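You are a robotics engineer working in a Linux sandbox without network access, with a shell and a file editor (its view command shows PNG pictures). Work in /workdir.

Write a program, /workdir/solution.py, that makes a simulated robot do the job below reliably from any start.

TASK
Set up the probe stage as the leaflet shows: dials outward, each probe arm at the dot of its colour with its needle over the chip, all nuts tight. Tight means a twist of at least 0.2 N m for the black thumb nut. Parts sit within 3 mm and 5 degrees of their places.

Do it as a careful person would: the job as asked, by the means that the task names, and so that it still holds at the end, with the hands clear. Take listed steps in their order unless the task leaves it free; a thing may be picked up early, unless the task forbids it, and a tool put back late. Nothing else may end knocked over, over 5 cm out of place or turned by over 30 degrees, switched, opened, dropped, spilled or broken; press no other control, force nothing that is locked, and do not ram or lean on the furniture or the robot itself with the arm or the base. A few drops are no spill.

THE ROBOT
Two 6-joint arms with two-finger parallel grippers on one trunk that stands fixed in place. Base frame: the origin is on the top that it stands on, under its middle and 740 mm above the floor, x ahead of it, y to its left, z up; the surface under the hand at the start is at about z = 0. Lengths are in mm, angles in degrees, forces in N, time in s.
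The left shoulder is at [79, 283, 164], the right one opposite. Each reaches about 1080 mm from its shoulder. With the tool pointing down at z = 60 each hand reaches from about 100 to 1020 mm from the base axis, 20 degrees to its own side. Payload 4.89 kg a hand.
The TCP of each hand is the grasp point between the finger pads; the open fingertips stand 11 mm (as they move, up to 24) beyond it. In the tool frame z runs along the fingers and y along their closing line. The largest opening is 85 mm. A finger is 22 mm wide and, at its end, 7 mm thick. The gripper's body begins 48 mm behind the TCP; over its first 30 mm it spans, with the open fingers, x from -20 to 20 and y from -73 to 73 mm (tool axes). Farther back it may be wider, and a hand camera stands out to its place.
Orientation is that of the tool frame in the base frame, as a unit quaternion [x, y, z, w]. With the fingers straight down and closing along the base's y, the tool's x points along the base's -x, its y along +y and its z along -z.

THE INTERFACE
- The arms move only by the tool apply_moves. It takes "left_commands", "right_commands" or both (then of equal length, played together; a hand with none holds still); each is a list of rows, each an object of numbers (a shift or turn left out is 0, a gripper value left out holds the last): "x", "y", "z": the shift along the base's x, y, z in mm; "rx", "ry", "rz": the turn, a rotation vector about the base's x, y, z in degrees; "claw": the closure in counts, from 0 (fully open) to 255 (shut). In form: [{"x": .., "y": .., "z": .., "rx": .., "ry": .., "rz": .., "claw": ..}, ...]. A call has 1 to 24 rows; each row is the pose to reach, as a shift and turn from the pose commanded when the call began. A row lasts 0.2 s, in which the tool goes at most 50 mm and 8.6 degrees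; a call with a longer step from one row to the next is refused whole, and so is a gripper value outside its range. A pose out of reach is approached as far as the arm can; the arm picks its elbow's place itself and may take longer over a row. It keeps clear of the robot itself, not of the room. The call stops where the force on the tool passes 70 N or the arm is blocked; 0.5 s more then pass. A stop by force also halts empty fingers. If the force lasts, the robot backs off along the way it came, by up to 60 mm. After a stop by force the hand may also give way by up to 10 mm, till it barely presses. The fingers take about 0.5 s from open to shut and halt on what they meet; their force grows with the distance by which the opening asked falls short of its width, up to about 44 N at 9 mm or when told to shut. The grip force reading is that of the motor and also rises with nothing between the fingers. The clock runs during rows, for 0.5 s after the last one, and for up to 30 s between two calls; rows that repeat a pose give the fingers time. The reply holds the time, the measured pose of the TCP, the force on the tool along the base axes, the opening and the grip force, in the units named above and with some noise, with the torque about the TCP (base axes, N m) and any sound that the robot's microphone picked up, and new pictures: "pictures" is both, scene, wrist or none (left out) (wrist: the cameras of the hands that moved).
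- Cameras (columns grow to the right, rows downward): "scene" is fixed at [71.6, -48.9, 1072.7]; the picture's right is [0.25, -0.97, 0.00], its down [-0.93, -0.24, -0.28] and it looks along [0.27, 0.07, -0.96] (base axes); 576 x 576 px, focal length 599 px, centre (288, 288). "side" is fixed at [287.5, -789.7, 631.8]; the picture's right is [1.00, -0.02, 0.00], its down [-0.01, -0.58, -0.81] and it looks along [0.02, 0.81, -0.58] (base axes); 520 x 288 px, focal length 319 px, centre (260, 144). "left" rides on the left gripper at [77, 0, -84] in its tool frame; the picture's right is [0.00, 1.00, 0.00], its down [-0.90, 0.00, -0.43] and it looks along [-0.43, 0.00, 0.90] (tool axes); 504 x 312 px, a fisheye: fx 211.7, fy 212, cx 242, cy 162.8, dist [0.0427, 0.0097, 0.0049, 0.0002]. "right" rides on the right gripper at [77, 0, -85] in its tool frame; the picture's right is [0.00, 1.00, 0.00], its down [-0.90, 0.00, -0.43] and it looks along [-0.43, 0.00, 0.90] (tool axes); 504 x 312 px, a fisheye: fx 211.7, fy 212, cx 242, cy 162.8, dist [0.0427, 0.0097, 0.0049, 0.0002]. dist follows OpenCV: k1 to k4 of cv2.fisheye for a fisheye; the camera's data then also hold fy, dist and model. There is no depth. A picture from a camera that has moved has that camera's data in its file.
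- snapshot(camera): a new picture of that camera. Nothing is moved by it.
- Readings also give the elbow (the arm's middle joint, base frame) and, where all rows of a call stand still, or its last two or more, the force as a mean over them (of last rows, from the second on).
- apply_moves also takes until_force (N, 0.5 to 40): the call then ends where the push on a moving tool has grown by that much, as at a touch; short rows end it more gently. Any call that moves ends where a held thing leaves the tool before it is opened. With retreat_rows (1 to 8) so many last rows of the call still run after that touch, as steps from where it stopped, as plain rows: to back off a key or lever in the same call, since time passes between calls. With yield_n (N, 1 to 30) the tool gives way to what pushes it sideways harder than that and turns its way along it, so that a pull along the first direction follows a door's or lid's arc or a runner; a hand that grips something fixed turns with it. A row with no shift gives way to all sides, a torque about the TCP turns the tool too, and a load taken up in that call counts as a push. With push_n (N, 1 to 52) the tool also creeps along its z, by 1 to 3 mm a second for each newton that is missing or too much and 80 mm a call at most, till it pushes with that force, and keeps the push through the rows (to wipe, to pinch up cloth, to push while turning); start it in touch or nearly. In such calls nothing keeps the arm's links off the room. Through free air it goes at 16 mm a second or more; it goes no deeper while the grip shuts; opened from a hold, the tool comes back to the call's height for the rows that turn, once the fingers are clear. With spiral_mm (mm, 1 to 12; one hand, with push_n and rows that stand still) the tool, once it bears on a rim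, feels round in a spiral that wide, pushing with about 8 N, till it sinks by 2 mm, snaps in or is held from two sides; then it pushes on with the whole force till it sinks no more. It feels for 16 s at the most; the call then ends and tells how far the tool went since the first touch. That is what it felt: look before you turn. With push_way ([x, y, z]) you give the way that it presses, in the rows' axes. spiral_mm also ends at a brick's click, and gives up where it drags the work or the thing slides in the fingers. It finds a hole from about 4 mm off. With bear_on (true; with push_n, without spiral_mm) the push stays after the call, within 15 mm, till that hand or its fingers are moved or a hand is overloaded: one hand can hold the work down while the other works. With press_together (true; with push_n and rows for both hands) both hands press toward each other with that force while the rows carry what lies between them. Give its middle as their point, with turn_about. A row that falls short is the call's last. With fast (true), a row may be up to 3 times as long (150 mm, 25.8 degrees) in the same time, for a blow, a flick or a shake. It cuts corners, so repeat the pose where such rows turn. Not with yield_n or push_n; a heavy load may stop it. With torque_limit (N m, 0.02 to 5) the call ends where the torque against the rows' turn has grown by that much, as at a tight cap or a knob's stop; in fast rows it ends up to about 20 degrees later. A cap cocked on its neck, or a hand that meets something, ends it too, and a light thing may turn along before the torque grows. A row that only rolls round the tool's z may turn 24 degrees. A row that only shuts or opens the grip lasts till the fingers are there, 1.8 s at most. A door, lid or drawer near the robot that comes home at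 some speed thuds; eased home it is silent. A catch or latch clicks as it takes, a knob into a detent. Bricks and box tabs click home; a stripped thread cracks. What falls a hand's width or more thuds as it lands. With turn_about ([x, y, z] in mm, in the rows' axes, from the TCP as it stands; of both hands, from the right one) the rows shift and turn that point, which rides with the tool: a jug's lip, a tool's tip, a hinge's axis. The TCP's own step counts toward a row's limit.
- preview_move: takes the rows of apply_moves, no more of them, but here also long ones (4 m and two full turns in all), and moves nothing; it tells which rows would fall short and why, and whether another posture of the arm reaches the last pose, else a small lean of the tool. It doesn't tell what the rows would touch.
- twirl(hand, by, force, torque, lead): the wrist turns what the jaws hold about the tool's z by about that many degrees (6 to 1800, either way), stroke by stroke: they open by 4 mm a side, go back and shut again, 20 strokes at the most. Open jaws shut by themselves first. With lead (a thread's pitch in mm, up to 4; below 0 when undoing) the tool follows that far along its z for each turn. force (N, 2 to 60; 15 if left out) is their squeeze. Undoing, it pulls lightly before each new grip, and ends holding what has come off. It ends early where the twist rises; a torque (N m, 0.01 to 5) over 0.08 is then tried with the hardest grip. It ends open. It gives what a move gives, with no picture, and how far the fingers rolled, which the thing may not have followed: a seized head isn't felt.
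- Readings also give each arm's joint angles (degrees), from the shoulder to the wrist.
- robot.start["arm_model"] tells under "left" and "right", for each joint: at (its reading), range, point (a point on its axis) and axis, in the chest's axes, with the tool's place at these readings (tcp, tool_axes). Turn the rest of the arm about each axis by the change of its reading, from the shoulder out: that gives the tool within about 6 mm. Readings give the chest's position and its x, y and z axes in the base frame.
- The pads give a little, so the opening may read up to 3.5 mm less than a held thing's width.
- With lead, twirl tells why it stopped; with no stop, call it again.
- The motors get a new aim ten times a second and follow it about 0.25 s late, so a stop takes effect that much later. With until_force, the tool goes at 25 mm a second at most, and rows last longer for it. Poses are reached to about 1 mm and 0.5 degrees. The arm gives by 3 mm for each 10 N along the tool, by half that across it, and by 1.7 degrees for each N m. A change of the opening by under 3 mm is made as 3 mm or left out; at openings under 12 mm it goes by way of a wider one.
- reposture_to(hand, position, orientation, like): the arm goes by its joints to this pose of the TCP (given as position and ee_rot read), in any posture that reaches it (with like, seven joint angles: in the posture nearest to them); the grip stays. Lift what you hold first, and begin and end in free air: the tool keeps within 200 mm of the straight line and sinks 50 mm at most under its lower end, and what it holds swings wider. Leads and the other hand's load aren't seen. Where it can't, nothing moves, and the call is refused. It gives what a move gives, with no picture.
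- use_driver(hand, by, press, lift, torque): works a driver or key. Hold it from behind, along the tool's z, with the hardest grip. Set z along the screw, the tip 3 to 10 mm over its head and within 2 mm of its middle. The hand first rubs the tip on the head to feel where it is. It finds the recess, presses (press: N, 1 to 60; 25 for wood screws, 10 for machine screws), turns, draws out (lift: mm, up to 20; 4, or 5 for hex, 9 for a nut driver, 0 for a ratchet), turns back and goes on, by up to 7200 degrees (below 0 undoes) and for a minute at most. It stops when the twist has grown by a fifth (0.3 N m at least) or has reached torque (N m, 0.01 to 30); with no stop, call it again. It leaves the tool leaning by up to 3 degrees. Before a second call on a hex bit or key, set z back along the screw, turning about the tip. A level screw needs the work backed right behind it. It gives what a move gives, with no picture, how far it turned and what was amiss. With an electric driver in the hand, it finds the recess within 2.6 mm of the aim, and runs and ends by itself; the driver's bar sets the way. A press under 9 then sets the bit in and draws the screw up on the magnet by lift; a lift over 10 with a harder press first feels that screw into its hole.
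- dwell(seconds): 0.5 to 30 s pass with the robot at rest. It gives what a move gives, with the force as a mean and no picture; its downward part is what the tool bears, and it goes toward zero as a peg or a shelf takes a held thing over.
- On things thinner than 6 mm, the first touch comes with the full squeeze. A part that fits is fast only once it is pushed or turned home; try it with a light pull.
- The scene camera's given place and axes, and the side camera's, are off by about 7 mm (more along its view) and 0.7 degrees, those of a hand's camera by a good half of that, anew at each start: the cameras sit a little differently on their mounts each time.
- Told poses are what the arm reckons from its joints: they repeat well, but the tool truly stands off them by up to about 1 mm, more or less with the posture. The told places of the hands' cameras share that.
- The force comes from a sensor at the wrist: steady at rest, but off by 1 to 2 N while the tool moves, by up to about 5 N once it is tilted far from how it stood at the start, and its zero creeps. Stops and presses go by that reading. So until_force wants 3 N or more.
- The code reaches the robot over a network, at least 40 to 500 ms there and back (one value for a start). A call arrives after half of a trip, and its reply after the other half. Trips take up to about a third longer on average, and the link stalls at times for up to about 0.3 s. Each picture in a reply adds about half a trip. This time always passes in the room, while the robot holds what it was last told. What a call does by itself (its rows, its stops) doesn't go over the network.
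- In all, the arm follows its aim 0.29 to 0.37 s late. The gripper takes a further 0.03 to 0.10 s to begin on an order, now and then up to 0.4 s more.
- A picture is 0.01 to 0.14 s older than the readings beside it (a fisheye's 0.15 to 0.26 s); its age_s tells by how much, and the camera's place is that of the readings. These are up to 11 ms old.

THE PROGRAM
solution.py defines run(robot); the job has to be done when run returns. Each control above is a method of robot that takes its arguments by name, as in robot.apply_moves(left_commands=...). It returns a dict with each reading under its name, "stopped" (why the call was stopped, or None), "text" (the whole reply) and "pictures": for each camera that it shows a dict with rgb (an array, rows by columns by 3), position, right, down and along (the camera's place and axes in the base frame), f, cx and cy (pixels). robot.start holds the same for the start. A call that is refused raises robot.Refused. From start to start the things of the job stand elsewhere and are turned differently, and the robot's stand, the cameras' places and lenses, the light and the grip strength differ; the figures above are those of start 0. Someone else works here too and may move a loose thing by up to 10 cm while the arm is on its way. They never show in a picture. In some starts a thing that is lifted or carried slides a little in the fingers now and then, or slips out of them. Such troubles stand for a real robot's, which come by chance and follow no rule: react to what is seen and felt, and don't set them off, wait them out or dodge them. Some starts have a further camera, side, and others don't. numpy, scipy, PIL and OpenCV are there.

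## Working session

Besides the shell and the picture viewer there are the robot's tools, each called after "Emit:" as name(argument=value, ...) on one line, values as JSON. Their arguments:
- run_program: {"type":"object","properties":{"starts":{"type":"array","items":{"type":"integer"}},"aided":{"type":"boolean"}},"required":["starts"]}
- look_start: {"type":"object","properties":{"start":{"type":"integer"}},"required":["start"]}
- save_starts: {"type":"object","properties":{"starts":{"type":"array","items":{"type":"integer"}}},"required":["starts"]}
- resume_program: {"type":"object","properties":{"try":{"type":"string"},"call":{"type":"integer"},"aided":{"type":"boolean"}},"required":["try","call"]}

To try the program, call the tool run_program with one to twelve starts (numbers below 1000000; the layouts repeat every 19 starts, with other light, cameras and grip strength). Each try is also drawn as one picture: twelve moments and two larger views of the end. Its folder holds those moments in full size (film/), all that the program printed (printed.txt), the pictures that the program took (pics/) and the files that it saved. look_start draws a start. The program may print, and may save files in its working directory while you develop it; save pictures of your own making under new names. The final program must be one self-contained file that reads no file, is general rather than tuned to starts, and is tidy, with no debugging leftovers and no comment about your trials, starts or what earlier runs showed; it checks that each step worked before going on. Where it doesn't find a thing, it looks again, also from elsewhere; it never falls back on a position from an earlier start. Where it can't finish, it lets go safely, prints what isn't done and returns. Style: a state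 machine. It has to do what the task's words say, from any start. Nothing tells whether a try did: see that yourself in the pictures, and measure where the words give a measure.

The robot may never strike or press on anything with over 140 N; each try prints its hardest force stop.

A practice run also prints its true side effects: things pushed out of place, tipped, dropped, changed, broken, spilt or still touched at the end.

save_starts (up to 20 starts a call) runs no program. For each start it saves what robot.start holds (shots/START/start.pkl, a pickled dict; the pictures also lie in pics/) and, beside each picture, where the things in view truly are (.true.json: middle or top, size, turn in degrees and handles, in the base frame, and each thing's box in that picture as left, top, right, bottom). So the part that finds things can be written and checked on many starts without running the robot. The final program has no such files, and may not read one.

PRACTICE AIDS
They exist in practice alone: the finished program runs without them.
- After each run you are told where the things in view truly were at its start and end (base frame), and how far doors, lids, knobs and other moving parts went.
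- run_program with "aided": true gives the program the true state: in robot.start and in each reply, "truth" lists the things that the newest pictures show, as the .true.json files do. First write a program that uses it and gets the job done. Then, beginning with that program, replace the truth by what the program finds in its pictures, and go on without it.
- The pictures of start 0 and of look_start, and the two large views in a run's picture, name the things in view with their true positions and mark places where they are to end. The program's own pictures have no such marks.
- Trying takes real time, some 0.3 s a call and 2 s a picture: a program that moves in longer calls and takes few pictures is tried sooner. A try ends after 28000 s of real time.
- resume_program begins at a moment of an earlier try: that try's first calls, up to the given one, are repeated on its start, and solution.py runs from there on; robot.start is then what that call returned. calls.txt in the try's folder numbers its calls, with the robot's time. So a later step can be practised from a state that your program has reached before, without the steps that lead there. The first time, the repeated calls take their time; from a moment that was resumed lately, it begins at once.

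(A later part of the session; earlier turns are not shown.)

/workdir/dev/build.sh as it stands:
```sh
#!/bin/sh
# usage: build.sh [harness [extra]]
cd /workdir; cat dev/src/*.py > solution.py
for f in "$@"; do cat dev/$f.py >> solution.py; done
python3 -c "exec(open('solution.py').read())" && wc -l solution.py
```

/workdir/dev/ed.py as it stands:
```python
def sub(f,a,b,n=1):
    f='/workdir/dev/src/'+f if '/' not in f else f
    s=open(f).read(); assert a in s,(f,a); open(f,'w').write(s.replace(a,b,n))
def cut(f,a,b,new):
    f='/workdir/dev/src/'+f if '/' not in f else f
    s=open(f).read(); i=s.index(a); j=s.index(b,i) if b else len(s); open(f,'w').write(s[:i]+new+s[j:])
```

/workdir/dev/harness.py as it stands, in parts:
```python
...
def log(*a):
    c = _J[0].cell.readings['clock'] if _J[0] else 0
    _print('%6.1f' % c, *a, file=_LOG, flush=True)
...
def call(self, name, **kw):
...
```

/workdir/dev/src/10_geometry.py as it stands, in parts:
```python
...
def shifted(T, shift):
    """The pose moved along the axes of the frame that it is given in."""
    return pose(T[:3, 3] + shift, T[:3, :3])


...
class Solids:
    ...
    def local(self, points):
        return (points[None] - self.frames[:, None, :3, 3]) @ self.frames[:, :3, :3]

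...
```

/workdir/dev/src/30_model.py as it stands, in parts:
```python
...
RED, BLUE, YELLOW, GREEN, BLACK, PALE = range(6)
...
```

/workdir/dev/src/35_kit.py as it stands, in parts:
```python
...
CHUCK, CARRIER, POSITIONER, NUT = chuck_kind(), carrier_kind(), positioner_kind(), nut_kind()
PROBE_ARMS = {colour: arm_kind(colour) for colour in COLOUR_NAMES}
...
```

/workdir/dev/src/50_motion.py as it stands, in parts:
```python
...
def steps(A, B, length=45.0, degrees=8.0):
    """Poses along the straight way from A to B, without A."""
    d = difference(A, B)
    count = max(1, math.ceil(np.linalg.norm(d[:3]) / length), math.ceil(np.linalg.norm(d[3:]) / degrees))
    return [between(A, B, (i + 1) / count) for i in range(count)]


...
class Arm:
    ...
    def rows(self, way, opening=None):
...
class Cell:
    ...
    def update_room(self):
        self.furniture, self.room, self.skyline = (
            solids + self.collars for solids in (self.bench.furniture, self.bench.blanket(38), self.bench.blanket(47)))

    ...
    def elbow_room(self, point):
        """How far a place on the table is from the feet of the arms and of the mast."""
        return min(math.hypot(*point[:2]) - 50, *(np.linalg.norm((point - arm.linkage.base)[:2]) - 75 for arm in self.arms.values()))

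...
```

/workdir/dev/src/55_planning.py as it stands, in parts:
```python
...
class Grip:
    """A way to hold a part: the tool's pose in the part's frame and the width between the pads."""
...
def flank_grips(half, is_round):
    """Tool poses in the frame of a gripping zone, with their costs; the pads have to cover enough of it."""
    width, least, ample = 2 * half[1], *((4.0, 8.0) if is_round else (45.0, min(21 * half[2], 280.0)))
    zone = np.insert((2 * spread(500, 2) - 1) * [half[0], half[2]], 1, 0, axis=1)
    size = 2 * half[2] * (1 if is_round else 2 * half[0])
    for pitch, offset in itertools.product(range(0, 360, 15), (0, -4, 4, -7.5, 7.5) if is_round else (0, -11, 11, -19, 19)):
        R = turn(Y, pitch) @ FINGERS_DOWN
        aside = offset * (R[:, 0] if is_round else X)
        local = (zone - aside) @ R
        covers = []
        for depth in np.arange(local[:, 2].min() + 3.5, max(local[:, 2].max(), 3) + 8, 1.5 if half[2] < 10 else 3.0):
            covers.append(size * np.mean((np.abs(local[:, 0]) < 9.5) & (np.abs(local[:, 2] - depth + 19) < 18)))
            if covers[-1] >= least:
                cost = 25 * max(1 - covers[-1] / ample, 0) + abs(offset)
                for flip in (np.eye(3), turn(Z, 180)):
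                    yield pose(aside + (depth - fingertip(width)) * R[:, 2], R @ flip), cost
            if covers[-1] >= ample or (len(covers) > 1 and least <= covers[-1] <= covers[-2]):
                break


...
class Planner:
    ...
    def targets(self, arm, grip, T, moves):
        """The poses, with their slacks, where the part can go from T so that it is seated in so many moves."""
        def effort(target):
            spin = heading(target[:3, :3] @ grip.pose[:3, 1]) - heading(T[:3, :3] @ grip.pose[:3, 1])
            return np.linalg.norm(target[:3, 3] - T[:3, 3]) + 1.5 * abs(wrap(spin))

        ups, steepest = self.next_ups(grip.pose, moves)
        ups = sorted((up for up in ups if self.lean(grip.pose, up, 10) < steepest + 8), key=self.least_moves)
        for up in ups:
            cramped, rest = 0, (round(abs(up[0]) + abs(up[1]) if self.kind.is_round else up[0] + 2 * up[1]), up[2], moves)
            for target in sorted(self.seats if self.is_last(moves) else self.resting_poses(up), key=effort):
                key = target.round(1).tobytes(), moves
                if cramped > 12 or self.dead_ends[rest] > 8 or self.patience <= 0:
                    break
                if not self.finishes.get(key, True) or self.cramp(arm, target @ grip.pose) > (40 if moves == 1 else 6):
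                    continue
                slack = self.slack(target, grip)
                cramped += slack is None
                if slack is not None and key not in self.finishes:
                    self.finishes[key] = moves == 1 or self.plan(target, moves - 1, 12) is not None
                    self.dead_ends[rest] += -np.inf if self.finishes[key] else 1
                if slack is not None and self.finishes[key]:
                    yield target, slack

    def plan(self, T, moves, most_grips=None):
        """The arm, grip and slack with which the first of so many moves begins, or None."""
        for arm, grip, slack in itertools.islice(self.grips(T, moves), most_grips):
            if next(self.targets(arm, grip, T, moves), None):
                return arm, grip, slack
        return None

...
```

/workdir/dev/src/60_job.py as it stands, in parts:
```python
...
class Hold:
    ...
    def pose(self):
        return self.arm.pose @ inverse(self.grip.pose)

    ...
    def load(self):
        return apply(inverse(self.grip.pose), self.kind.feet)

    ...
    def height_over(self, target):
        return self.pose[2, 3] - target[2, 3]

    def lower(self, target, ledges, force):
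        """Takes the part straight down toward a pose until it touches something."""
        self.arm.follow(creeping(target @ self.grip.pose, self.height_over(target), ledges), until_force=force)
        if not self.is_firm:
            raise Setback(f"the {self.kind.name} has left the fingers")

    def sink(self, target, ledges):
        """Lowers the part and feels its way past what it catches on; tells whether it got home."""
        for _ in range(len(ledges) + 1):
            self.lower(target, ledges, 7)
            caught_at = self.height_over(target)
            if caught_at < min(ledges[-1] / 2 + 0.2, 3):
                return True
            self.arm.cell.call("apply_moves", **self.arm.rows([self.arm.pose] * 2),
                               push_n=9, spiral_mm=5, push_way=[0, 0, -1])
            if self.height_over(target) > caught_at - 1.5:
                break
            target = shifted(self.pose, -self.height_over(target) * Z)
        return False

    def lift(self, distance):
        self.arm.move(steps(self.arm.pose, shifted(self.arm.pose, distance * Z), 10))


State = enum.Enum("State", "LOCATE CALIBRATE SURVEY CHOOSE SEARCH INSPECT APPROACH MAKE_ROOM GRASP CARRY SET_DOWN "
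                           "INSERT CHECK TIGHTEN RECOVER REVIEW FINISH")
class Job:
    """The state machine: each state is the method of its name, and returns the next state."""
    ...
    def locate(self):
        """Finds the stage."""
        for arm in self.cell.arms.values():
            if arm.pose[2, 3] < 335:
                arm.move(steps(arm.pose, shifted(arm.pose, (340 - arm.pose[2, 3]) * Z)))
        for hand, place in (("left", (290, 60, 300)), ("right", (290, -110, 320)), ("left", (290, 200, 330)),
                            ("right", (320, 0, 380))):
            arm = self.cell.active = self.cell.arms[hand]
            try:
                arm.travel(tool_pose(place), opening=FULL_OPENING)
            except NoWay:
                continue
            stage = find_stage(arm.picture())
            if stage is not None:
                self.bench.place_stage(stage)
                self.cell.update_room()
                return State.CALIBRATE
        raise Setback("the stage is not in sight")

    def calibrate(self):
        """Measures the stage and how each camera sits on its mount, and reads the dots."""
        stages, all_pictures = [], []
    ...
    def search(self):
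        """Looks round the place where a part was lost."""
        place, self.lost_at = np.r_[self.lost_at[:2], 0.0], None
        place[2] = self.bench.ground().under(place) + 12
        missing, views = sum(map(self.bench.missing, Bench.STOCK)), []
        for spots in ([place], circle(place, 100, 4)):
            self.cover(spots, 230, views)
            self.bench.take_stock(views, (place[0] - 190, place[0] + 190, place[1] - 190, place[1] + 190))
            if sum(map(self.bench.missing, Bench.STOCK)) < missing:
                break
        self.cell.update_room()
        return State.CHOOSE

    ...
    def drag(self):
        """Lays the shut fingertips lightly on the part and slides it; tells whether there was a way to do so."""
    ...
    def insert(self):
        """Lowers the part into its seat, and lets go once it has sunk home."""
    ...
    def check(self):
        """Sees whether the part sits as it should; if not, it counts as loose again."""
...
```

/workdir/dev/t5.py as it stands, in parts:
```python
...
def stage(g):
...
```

```bash
cd /workdir && cat > /tmp/e.py <<'EOF'
import sys; sys.path.insert(0,'/workdir/dev')
from ed import *
sub('55_planning.py','(0, -4, 4, -7.5, 7.5) if is_round else','(0, -4, 4, -8.5, 8.5) if is_round else')
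sub('55_planning.py','np.arange(local[:, 2].min() + 3.5, max(local[:, 2].max(), 3) + 8, 1.5 if half[2] < 10 else 3.0)','np.arange(local[:, 2].min() + 3.5, local[:, 2].max() + 8, max(half[2] / 5, 1))')
sub('55_planning.py','self.plan(target, moves - 1, 12)','self.plan(target, moves - 1, 80 if self.kind.is_round else 20)')
EOF
python3 /tmp/e.py; timeout 550 python3 dev/t18.py 2>&1 | cut -c1-330 | grep -A3 "^ch\|^thu"; for r in runs/01[014]_start* runs/00[5-8]_start*; do [ -f $r/log.txt ] && grep -v "head pan" $r/log.txt | grep -B1 -A2 spiral_mm | cut -c1-420 | tr -s ' ' | sed "s|^|${r#runs/} |"; done | head -50
```

```text
chuck 7056 0.0
   [0. 0. 1.] 0.1s  | 1r 0->0 tip [0. 0. 6.] c0 at [273. -10.]
   [-0. -0. -1.] 0.8s  | 3r 45->45 tip [-4. -1.  6.] c4 at [ 401. -338.] | 2r 60->30 tip [-1. -0.  7.] c0 at [ 403. -330.] | 1r 0->0 tip [0. 0. 6.] c0 at [273. -10.]
   [1. 0. 0.] 0.4s  | 2l 30->60 tip [-3.  0. 11.] c4 at [ 423. -250.] | 1r 0->0 tip [0. 0. 6.] c0 at [273. -10.]
chip carrier 8592 0.0
   [0. 0. 1.] 0.1s  | 1r 0->0 tip [0. 0. 6.] c4 at [273. -10.]
   [-0. -0. -1.] 0.6s  | 3r 45->45 tip [-8. -2.  3.] c9 at [ 401. -337.] | 2r 60->30 tip [-4. -1.  7.] c5 at [ 403. -330.] | 1r 0->0 tip [0. 0. 6.] c4 at [273. -10.]
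   [1. 0. 0.] 1.0s  | 3r 0->0 tip [-3.  0.  6.] c0 at [ 349. -237.] | 2l 30->60 tip [-6.  0. 13.] c9 at [ 423. -170.] | 1r 0->0 tip [0. 0. 6.] c4 at [273. -10.]
--
thumb nut 10128 0.1
   [0. 0. 1.] 0.1s  | 1r 0->0 tip [0. 0. 4.] c0 at [316.  60.]
   [-0. -0. -1.] 0.4s  | 3r 60->30 tip [-5.  0.  2.] c18 at [ 399. -337.] | 2r 60->30 tip [-1.  0.  8.] c8 at [ 403. -330.] | 1r 0->0 tip [0. 0. 4.] c0 at [316.  60.]
   [1. 0. 0.] 0.6s  | 3r 0->0 tip [-3.  0.  9.] c0 at [ 350. -236.] | 2l 30->60 tip [-4.  0. 11.] c7 at [ 423. -170.] | 1r 0->0 tip [0. 0. 4.] c0 at [316.  60.]
010_start1  521.5 lowered to [228.7 -80.9 79.8] yaw -122.2 tilt 0.3 height 23.8
010_start1  527.1 apply l 2 {'push_n': 9, 'spiral_mm': 5, 'push_way': [0, 0, -1]} [230.6 -76.7 97.2] F [ 0.4 -1.1 0.9] o 11.9 stopped in row 2 (left hand): it sank and bears again, or is held from two sides; the commanded pose is now th ['the left tool went since the first touch: [0.8, 2.8, -12.1]']
010_start1  530.2 apply l 11 {'until_force': 7} [230.5 -76.9 85.2] F [-0.3 0.4 4.6] o 11.9 
010_start1  530.2 lowered to [229.6 -78.6 55.3] yaw -122.2 tilt 0.6 height -0.7
010_start1 --
010_start1 1169.7 lowered to [317.4 -79.8 79.9] yaw -147.8 tilt 0.4 height 4.4
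010_start1 1172.2 apply r 2 {'push_n': 9, 'spiral_mm': 5, 'push_way': [0, 0, -1]} [316.8 -79.3 102.4] F [-0.1 -0.1 0.4] o 25.7 stopped in row 2 (right hand): it sank and bears again, or is held from two sides; the commanded pose is now t ['the right tool went since the first touch: [-0.4, 0.1, -5.5]']
010_start1 1173.6 apply r 2 {'until_force': 7} [316.8 -79.3 102.4] F [-1.6 -1.2 5.4] o 25.7 
010_start1 1173.6 lowered to [316.6 -79.9 74.2] yaw -147.9 tilt 0.1 height -1.3
010_start1 --
010_start1 1397.0 lowered to [228.7 -81.6 81. ] yaw -31.7 tilt 0.3 height 5.5
010_start1 1402.2 apply l 2 {'push_n': 9, 'spiral_mm': 5, 'push_way': [0, 0, -1]} [228.9 -73.9 102.4] F [-0.4 -0.3 0.2] o 24.8 stopped in row 2 (left hand): it sank and bears again, or is held from two sides; the commanded pose is now th ['the left tool went since the first touch: [-0.7, 2.1, -6.1]']
010_start1 1404.1 apply l 3 {'until_force': 7} [228.9 -73.9 102.4] F [-0.4 0.1 0.2] o 24.8 stopped in row 3 (left hand): the force on the tool changed by as much as was asked; the commanded pose now li 
010_start1 1404.1 lowered to [228.2 -79.6 75.3] yaw -31.7 tilt 0.4 height -0.2
011_start0  244.9 lowered: off [ 0.2 0.2 41.5] yaw 0.1 target [227.6 -80.7 26. ]
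011_start0  250.8 apply r 2 {'push_n': 9, 'spiral_mm': 5, 'push_way': [0, 0, -1]} [228.4 -81.1 67.6] F [-0.6 0.5 1.4] o 27.9 stopped in row 2 (right hand): it sank and bears again, or is held from two sides; the commanded pose is now the measured one ['the right tool went since the first touch: [0.3, -0.1, -42.2]']
011_start0  252.5 apply r 3 {'until_force': 7} [228.8 -80.8 67.6] F [-0.3 1.2 1.6] o 27.9 stopped in row 3 (right hand): the force on the tool changed by as much as was asked; the commanded pose now lies on the row's line, as far along as the tool got 
011_start0  252.5 lowered: off [ 0.5 0.3 -0.6] yaw 0.0 target [228.3 -80.1 26. ]
011_start0 --
011_start0  485.9 lowered: off [-0. 0.2 12.7] yaw 0.1 target [230.4 -79.5 55.9]
011_start0  489.7 apply l 2 {'push_n': 9, 'spiral_mm': 5, 'push_way': [0, 0, -1]} [225. -86.9 86.1] F [-0.1 0.2 0.6] o 12.0 stopped in row 2 (left hand): it sank and bears again, or is held from two sides; the commanded pose is now the measured one ['the left tool went since the first touch: [0.8, 0.2, -12.5]']
011_start0  491.5 apply l 4 {'until_force': 7} [225.1 -87. 86.1] F [0.3 0.2 0.9] o 12.0 stopped in row 4 (left hand): the force on the tool changed by as much as was asked; the commanded pose now lies on the row's line, as far along as the tool got 
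011_start0  491.5 lowered: off [ 0.1 -0.1 0.2] yaw 0.0 target [231.4 -78.8 55.9]
011_start0 --
011_start0  880.6 lowered: off [-0. -0.1 11. ] yaw 0.3 target [227.8 58.9 56.1]
011_start0  885.0 apply r 2 {'push_n': 9, 'spiral_mm': 5, 'push_way': [0, 0, -1]} [230. 56.7 85. ] F [ 0.5 -0.1 0.5] o 12.0 stopped in row 2 (right hand): it sank and bears again, or is held from two sides; the commanded pose is now the measured one ['the right tool went since the first touch: [0.1, -0.9, -12.1]']
011_start0  886.4 apply r 2 {'until_force': 7} [230. 56.7 85. ] F [-1. -1.1 5.2] o 12.0 
011_start0  886.4 lowered: off [-0. -0. -1.1] yaw 0.1 target [228.2 57.7 56.1]
011_start0 --
011_start0 1151.8 lowered: off [0.2 0.5 3. ] yaw 0.0 target [227.6 59. 75.1]
011_start0 1155.5 apply r 2 {'push_n': 9, 'spiral_mm': 5, 'push_way': [0, 0, -1]} [228.3 60.5 102.9] F [0. 1.4 1.4] o 24.8 stopped in row 2 (right hand): it sank and bears again, or is held from two sides; the commanded pose is now the measured one ['the right tool went since the first touch: [-0.1, 0.7, -6.6]']
011_start0 1156.9 apply r 1 {'until_force': 7} [228.3 60.5 102.9] F [-0.4 1. 1.1] o 24.8 stopped in row 1 (right hand): the force on the tool changed by as much as was asked; the commanded pose now lies on the row's line, as far along as the tool got 
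011_start0 1156.9 lowered: off [ 0. 0. -3.4] yaw 0.0 target [227.9 60.6 75.1]
011_start2  323.8 lowered: off [ 0.1 0.3 43.4] yaw 0.1 target [228.7 -80. 25.7]
011_start2  329.6 apply l 2 {'push_n': 9, 'spiral_mm': 5, 'push_way': [0, 0, -1]} [229.2 -79.8 68.5] F [-0.2 0.1 0.8] o 28.0 stopped in row 2 (left hand): it sank and bears again, or is held from two sides; the commanded pose is now the measured one ['the left tool went since the first touch: [1.0, -0.4, -42.3]']
011_start2  331.3 apply l 5 {'until_force': 7} [229.4 -79.9 68.5] F [0.7 0. 1.1] o 28.0 stopped in row 5 (left hand): the force on the tool changed by as much as was asked; the commanded pose now lies on the row's line, as far along as the tool got 
011_start2  331.3 lowered: off [ 0.2 -0.1 1. ] yaw 0.0 target [229.7 -79.8 25.7]
011_start2 --
011_start2  623.1 lowered: off [-0.1 -0.1 12.2] yaw 0.2 target [230. 60.7 55.7]
011_start2  627.5 apply r 2 {'push_n': 9, 'spiral_mm': 5, 'push_way': [0, 0, -1]} [230.4 58.1 85.4] F [ 0.2 -0.2 1.9] o 12.0 stopped in row 2 (right hand): it sank and bears again, or is held from two sides; the commanded pose is now the measured one ['the right tool went since the first touch: [0.5, -1.0, -12.4]']
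011_start2  629.1 apply r 3 {'until_force': 7} [230.5 58.3 85.4] F [ 0.7 -0.1 1.4] o 12.0 stopped in row 3 (right hand): the force on the tool changed by as much as was asked; the commanded pose now lies on the row's line, as far along as the tool got 
011_start2  629.1 lowered: off [ 0.1 0.2 -0. ] yaw 0.0 target [230.3 59.3 55.7]
011_start2 --
011_start2  715.3 lowered: off [ 0.5 0.4 11.9] yaw -0.0 target [316.9 60.7 55.8]
011_start2  720.3 apply r 2 {'push_n': 9, 'spiral_mm': 5, 'push_way': [0, 0, -1]} [315.9 57.3 85.7] F [ 0.3 -1.1 1.4] o 12.0 stopped in row 2 (right hand): it sank and bears again, or is held from two sides; the commanded pose is now the measured one ['the right tool went since the first touch: [-0.5, -1.4, -12.4]']
011_start2  721.9 apply r 3 {'until_force': 7} [315.9 57.5 85.7] F [ 0.1 -0.1 0.9] o 12.0 stopped in row 3 (right hand): the force on the tool changed by as much as was asked; the commanded pose now lies on the row's line, as far along as the tool got 
011_start2  721.9 lowered: off [ 0. 0.2 -0.2] yaw 0.0 target [317.1 59.8 55.8]
011_start4  295.6 lowered: off [-0.2 -0.4 5.8] yaw -0.0 target [229.7 -78.8 26. ]
011_start4  313.5 apply r 2 {'push_n': 9, 'spiral_mm': 5, 'push_way': [0, 0, -1]} [228.8 -78.8 69.3] F [ 6. -3.2 8.4] o 27.9 ['the right tool went since the first touch: [-1.3, 0.0, -0.5]']
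011_start4  315.0 apply r 4 {'until_force': 7} [228.7 -78.8 69.3] F [ 3.6 -1.9 0.6] o 27.9 stopped in row 4 (right hand): the force on the tool changed by as much as was asked; the commanded pose now lies on the row's line, as far along as the tool got 
```

```bash
cd /workdir && cat > /tmp/e.py <<'EOF'
import sys; sys.path.insert(0,'/workdir/dev')
from ed import *
cut('60_job.py','    def sink(self','    def lift(self','''    def sink(self, target, ledges):
        """Lowers the part and feels its way past what it catches on; tells whether it got home."""
        halfway = min(ledges[-1] / 2 + 0.2, 3)
        for _ in range(len(ledges) + 2):
            self.lower(target, ledges, 7)
            caught_at = self.height_over(target)
            if caught_at < halfway - 1.3:
                return True
            is_held = self.arm.cell.call("apply_moves", **self.arm.rows([self.arm.pose] * 2),
                                         push_n=9, spiral_mm=5, push_way=[0, 0, -1])
            if self.height_over(target) > caught_at - 1.5:
                return caught_at < halfway + bool(is_held)
            target = shifted(self.pose, -self.height_over(target) * Z)
        return False

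''')
sub('60_job.py','''        self.cell.update_room()
        return State.CHOOSE

    def look_closely''','''        self.cell.update_room()
        if np.linalg.norm(place - self.bench.stage[:3, 3]) < 90:
            self.steps[1][0].is_done = False
        return State.CHOOSE

    def look_closely''')
sub('60_job.py','"""Looks round the place where a part was lost."""','"""Looks round the place where a part was lost; if that was near the chip carrier, it needs a new check."""')
EOF
python3 /tmp/e.py; python3 - <<'EOF'
import pickle
P=[[float(v) for v in pickle.load(open(f'/workdir/shots/{k}/start.pkl','rb'))['left_position']] for k in (3,4,13,16)]
open('/workdir/dev/flip_test.py','w').write('''
_TESTS = %r
_T = dict(todo=None, mode=None)
_choose, _mk, _approach = Job.choose, Job.make_plan, Job.approach
def choose(self):
    if not any(np.abs(np.array(self.robot.start['left_position']) - p).max() < 0.6 for p in _TESTS): return _choose(self)
    if _T['todo'] is None: _T['todo'] = [('drag', PROBE_ARMS[YELLOW]), ('drag', NUT), ('drag', POSITIONER), ('fake', NUT), ('fake', CARRIER), ('fake', CHUCK)]
    if _T['mode'] is None:
        if not _T['todo']: return State.FINISH
        _T['mode'], _T['kind'] = _T['todo'].pop(0); log('TEST', _T['mode'], _T['kind'].name); self.setbacks = 0
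    kind = _T['kind']; self.seat, self.in_the_way = None, False
    self.open_seats = [s for step in self.steps for s in step if s.kind is kind]
    parts = [p for p in self.bench.loose if p.kind is kind]
    if not parts or self.setbacks > 3: _T['mode'] = None; return State.CHOOSE
    self.part = min(parts, key=lambda p: -min(self.cell.elbow_room(p.centre), 200) + (1000 * p.pose[2, 2] if _T['mode'] == 'real' else -1000 * p.pose[2, 2]))
    return State.INSPECT
def make_plan(self):
    if _T['mode'] != 'fake': return _mk(self)
    W, true = self.part.kind.twins[0], self.part.pose
    self.part.pose = true @ W
    try: plan = _mk(self)
    finally: self.part.pose = true
    flip = lambda g: Grip(W @ g.pose, g.width, g.cost)
    real = self.planner.destinations
    self.planner.destinations = lambda arm, g, T, m: ((a, t @ W, s) for a, t, s in real(arm, flip(g), T @ W, m) if not a)
    return plan and plan._replace(grip=flip(plan.grip))
def approach(self):
    if _T['mode'] == 'drag':
        _mk(self); before = self.part.centre; ok = self.drag(); log('   dragged', ok, before, '->', self.part.centre); _T['mode'] = 'dragged'; return State.INSPECT
    if _T['mode'] == 'dragged': _T['mode'] = None; return State.CHOOSE
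    if _T['mode'] == 'fake' and self.part.pose[2, 2] < -0.7: _T['mode'] = 'real'; log('TEST real')
    if _T['mode'] == 'real' and self.part.pose[2, 2] > 0.7: _T['mode'] = None; log('TEST flipped back'); return State.CHOOSE
    return _approach(self)
Job.choose, Job.make_plan, Job.approach = choose, make_plan, approach
'''%P)
EOF
sed 's|exec(open(.dev/harness.py.).read()|exec((open("dev/harness.py").read()+open("dev/flip_test.py").read())|' dev/t20.py > dev/t20f.py; timeout 200 python3 dev/t20f.py 3; grep -v "apply\|hover\|in hand" /tmp/mock3.txt | cut -c1-150 | tail -70
```

```text
Not done: the chuck, the chip carrier, the positioner at the red dot, the positioner at the yellow dot, the positioner at the green dot, the positioner at the blue dot, the red probe arm at the red dot, the yellow probe arm at the yellow dot, the green probe arm at the green dot, the blue probe arm at the blue dot, the thumb nut at the red dot, the thumb nut at the yellow dot, the thumb nut at the green dot, the thumb nut at the blue dot
sim 626 s, real 30 s, 101 pictures
3 calls 234 cpu 30
 390.6 SET_DOWN chip carrier #61
 394.0    lowered: off [ 0.  0. -0.] yaw -0.0 target [ 423.  -243.    25.7]
 396.8 INSPECT chip carrier #62
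 403.4    seen in [62, 63] [ 423.  -243.    25.7] yaw 90.0 tilt 90.0 sup 0.70 share 1.00 lead inf 
 403.4 APPROACH chip carrier #64
 403.4    plan 2 right lean 60/30 yaw 90 tip [4.4 0.  7. ] cost 5 slack 14
 408.6 GRASP chip carrier #64
 415.4 CARRY chip carrier #65
 419.8 SET_DOWN chip carrier #66
 423.2    lowered: off [ 0.  0. -0.] yaw 0.0 target [ 423. -250.   22.]
 426.0 INSPECT chip carrier #67
 432.4    seen in [67, 68] [ 423. -250.   22.] yaw 90.0 tilt 180.0 sup 0.70 share 1.00 lead inf 
 432.4 APPROACH chip carrier #69
 432.4 TEST real
 432.4    plan 3 right lean 45/135 yaw 45 tip [-2.8 -2.8  4.8] cost 7 slack 14
 436.6 GRASP chip carrier #69
 443.4 CARRY chip carrier #70
 447.8 SET_DOWN chip carrier #71
 451.2    lowered: off [ 0.  0. -0.] yaw 0.0 target [ 421.2 -256.8   26. ]
 454.0 INSPECT chip carrier #72
 460.4    seen in [72, 73] [ 421.2 -256.8   26. ] yaw 165.0 tilt 90.0 sup 0.70 share 1.00 lead inf 
 460.4 APPROACH chip carrier #74
 460.4    plan 2 right lean 60/30 yaw 75 tip [-3.1 -3.1  7. ] cost 5 slack 14
 465.8 GRASP chip carrier #74
 472.6 CARRY chip carrier #75
 477.0 SET_DOWN chip carrier #76
 480.4    lowered: off [ 0.  0. -0.] yaw 0.0 target [ 423. -250.    8.]
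 483.2 INSPECT chip carrier #77
 489.0    seen in [77, 78] [ 423. -250.    8.] yaw -150.0 tilt 0.0 sup 0.70 share 1.00 lead inf 
 489.0 APPROACH chip carrier #79
 489.0 TEST flipped back
 489.0 TEST fake chuck
 489.0 INSPECT chuck #79
 494.8    seen in [79, 80] [426. 285.   8.] yaw -165.0 tilt 0.0 sup 0.70 share 1.00 lead inf 
 494.8 APPROACH chuck #81
 494.8    plan 3 left lean 30/150 yaw -60 tip [-0.2 -0.7  9.3] cost 0 slack 14
 497.8 GRASP chuck #81
 504.6 CARRY chuck #82
 509.2 SET_DOWN chuck #83
 512.6    lowered: off [0. 0. 0.] yaw 0.0 target [420.9 237.7  34.7]
 515.4 INSPECT chuck #84
 523.0    seen in [84, 85] [420.9 237.7  34.7] yaw -165.0 tilt 90.0 sup 0.70 share 1.00 lead inf 
 523.0 APPROACH chuck #86
 523.0    plan 2 left lean 60/30 yaw 105 tip [-0.2 -0.7  6.8] cost 0 slack 14
 533.4 GRASP chuck #86
 540.2 CARRY chuck #87
 544.6 SET_DOWN chuck #88
 548.0    lowered: off [0. 0. 0.] yaw 0.0 target [423. 230.  24.]
 550.8 INSPECT chuck #89
 556.8    seen in [89, 90] [423. 230.  24.] yaw -150.0 tilt 180.0 sup 0.70 share 1.00 lead inf 
 556.8 APPROACH chuck #91
 556.8 TEST real
 556.8    plan 3 left lean 30/150 yaw -45 tip [-0.2 -0.7  9.3] cost 0 slack 14
 561.6 GRASP chuck #91
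 568.4 CARRY chuck #92
 573.0 SET_DOWN chuck #93
 576.4    lowered: off [0. 0. 0.] yaw 0.0 target [425.1 222.3  34.7]
 579.2 INSPECT chuck #94
 586.8    seen in [94, 95] [425.1 222.3  34.7] yaw -165.0 tilt 90.0 sup 0.70 share 1.00 lead inf 
 586.8 APPROACH chuck #96
 586.8    plan 2 left lean 60/30 yaw 105 tip [-0.2 -0.7  6.8] cost 0 slack 14
 597.2 GRASP chuck #96
 604.0 CARRY chuck #97
 608.4 SET_DOWN chuck #98
 611.8    lowered: off [0. 0. 0.] yaw 0.0 target [423. 230.   8.]
 614.6 INSPECT chuck #99
 620.6    seen in [99, 100] [423. 230.   8.] yaw -150.0 tilt 0.0 sup 0.70 share 1.00 lead inf 
 620.6 APPROACH chuck #101
 620.6 TEST flipped back
 625.8 !! Not done: the chuck, the chip carrier, the positioner at the red dot, the positioner at the yellow dot, the positioner at the green dot, the
```

```bash
cd /workdir && dev/build.sh harness stop_early flip_test
```

```text
2593 solution.py
```

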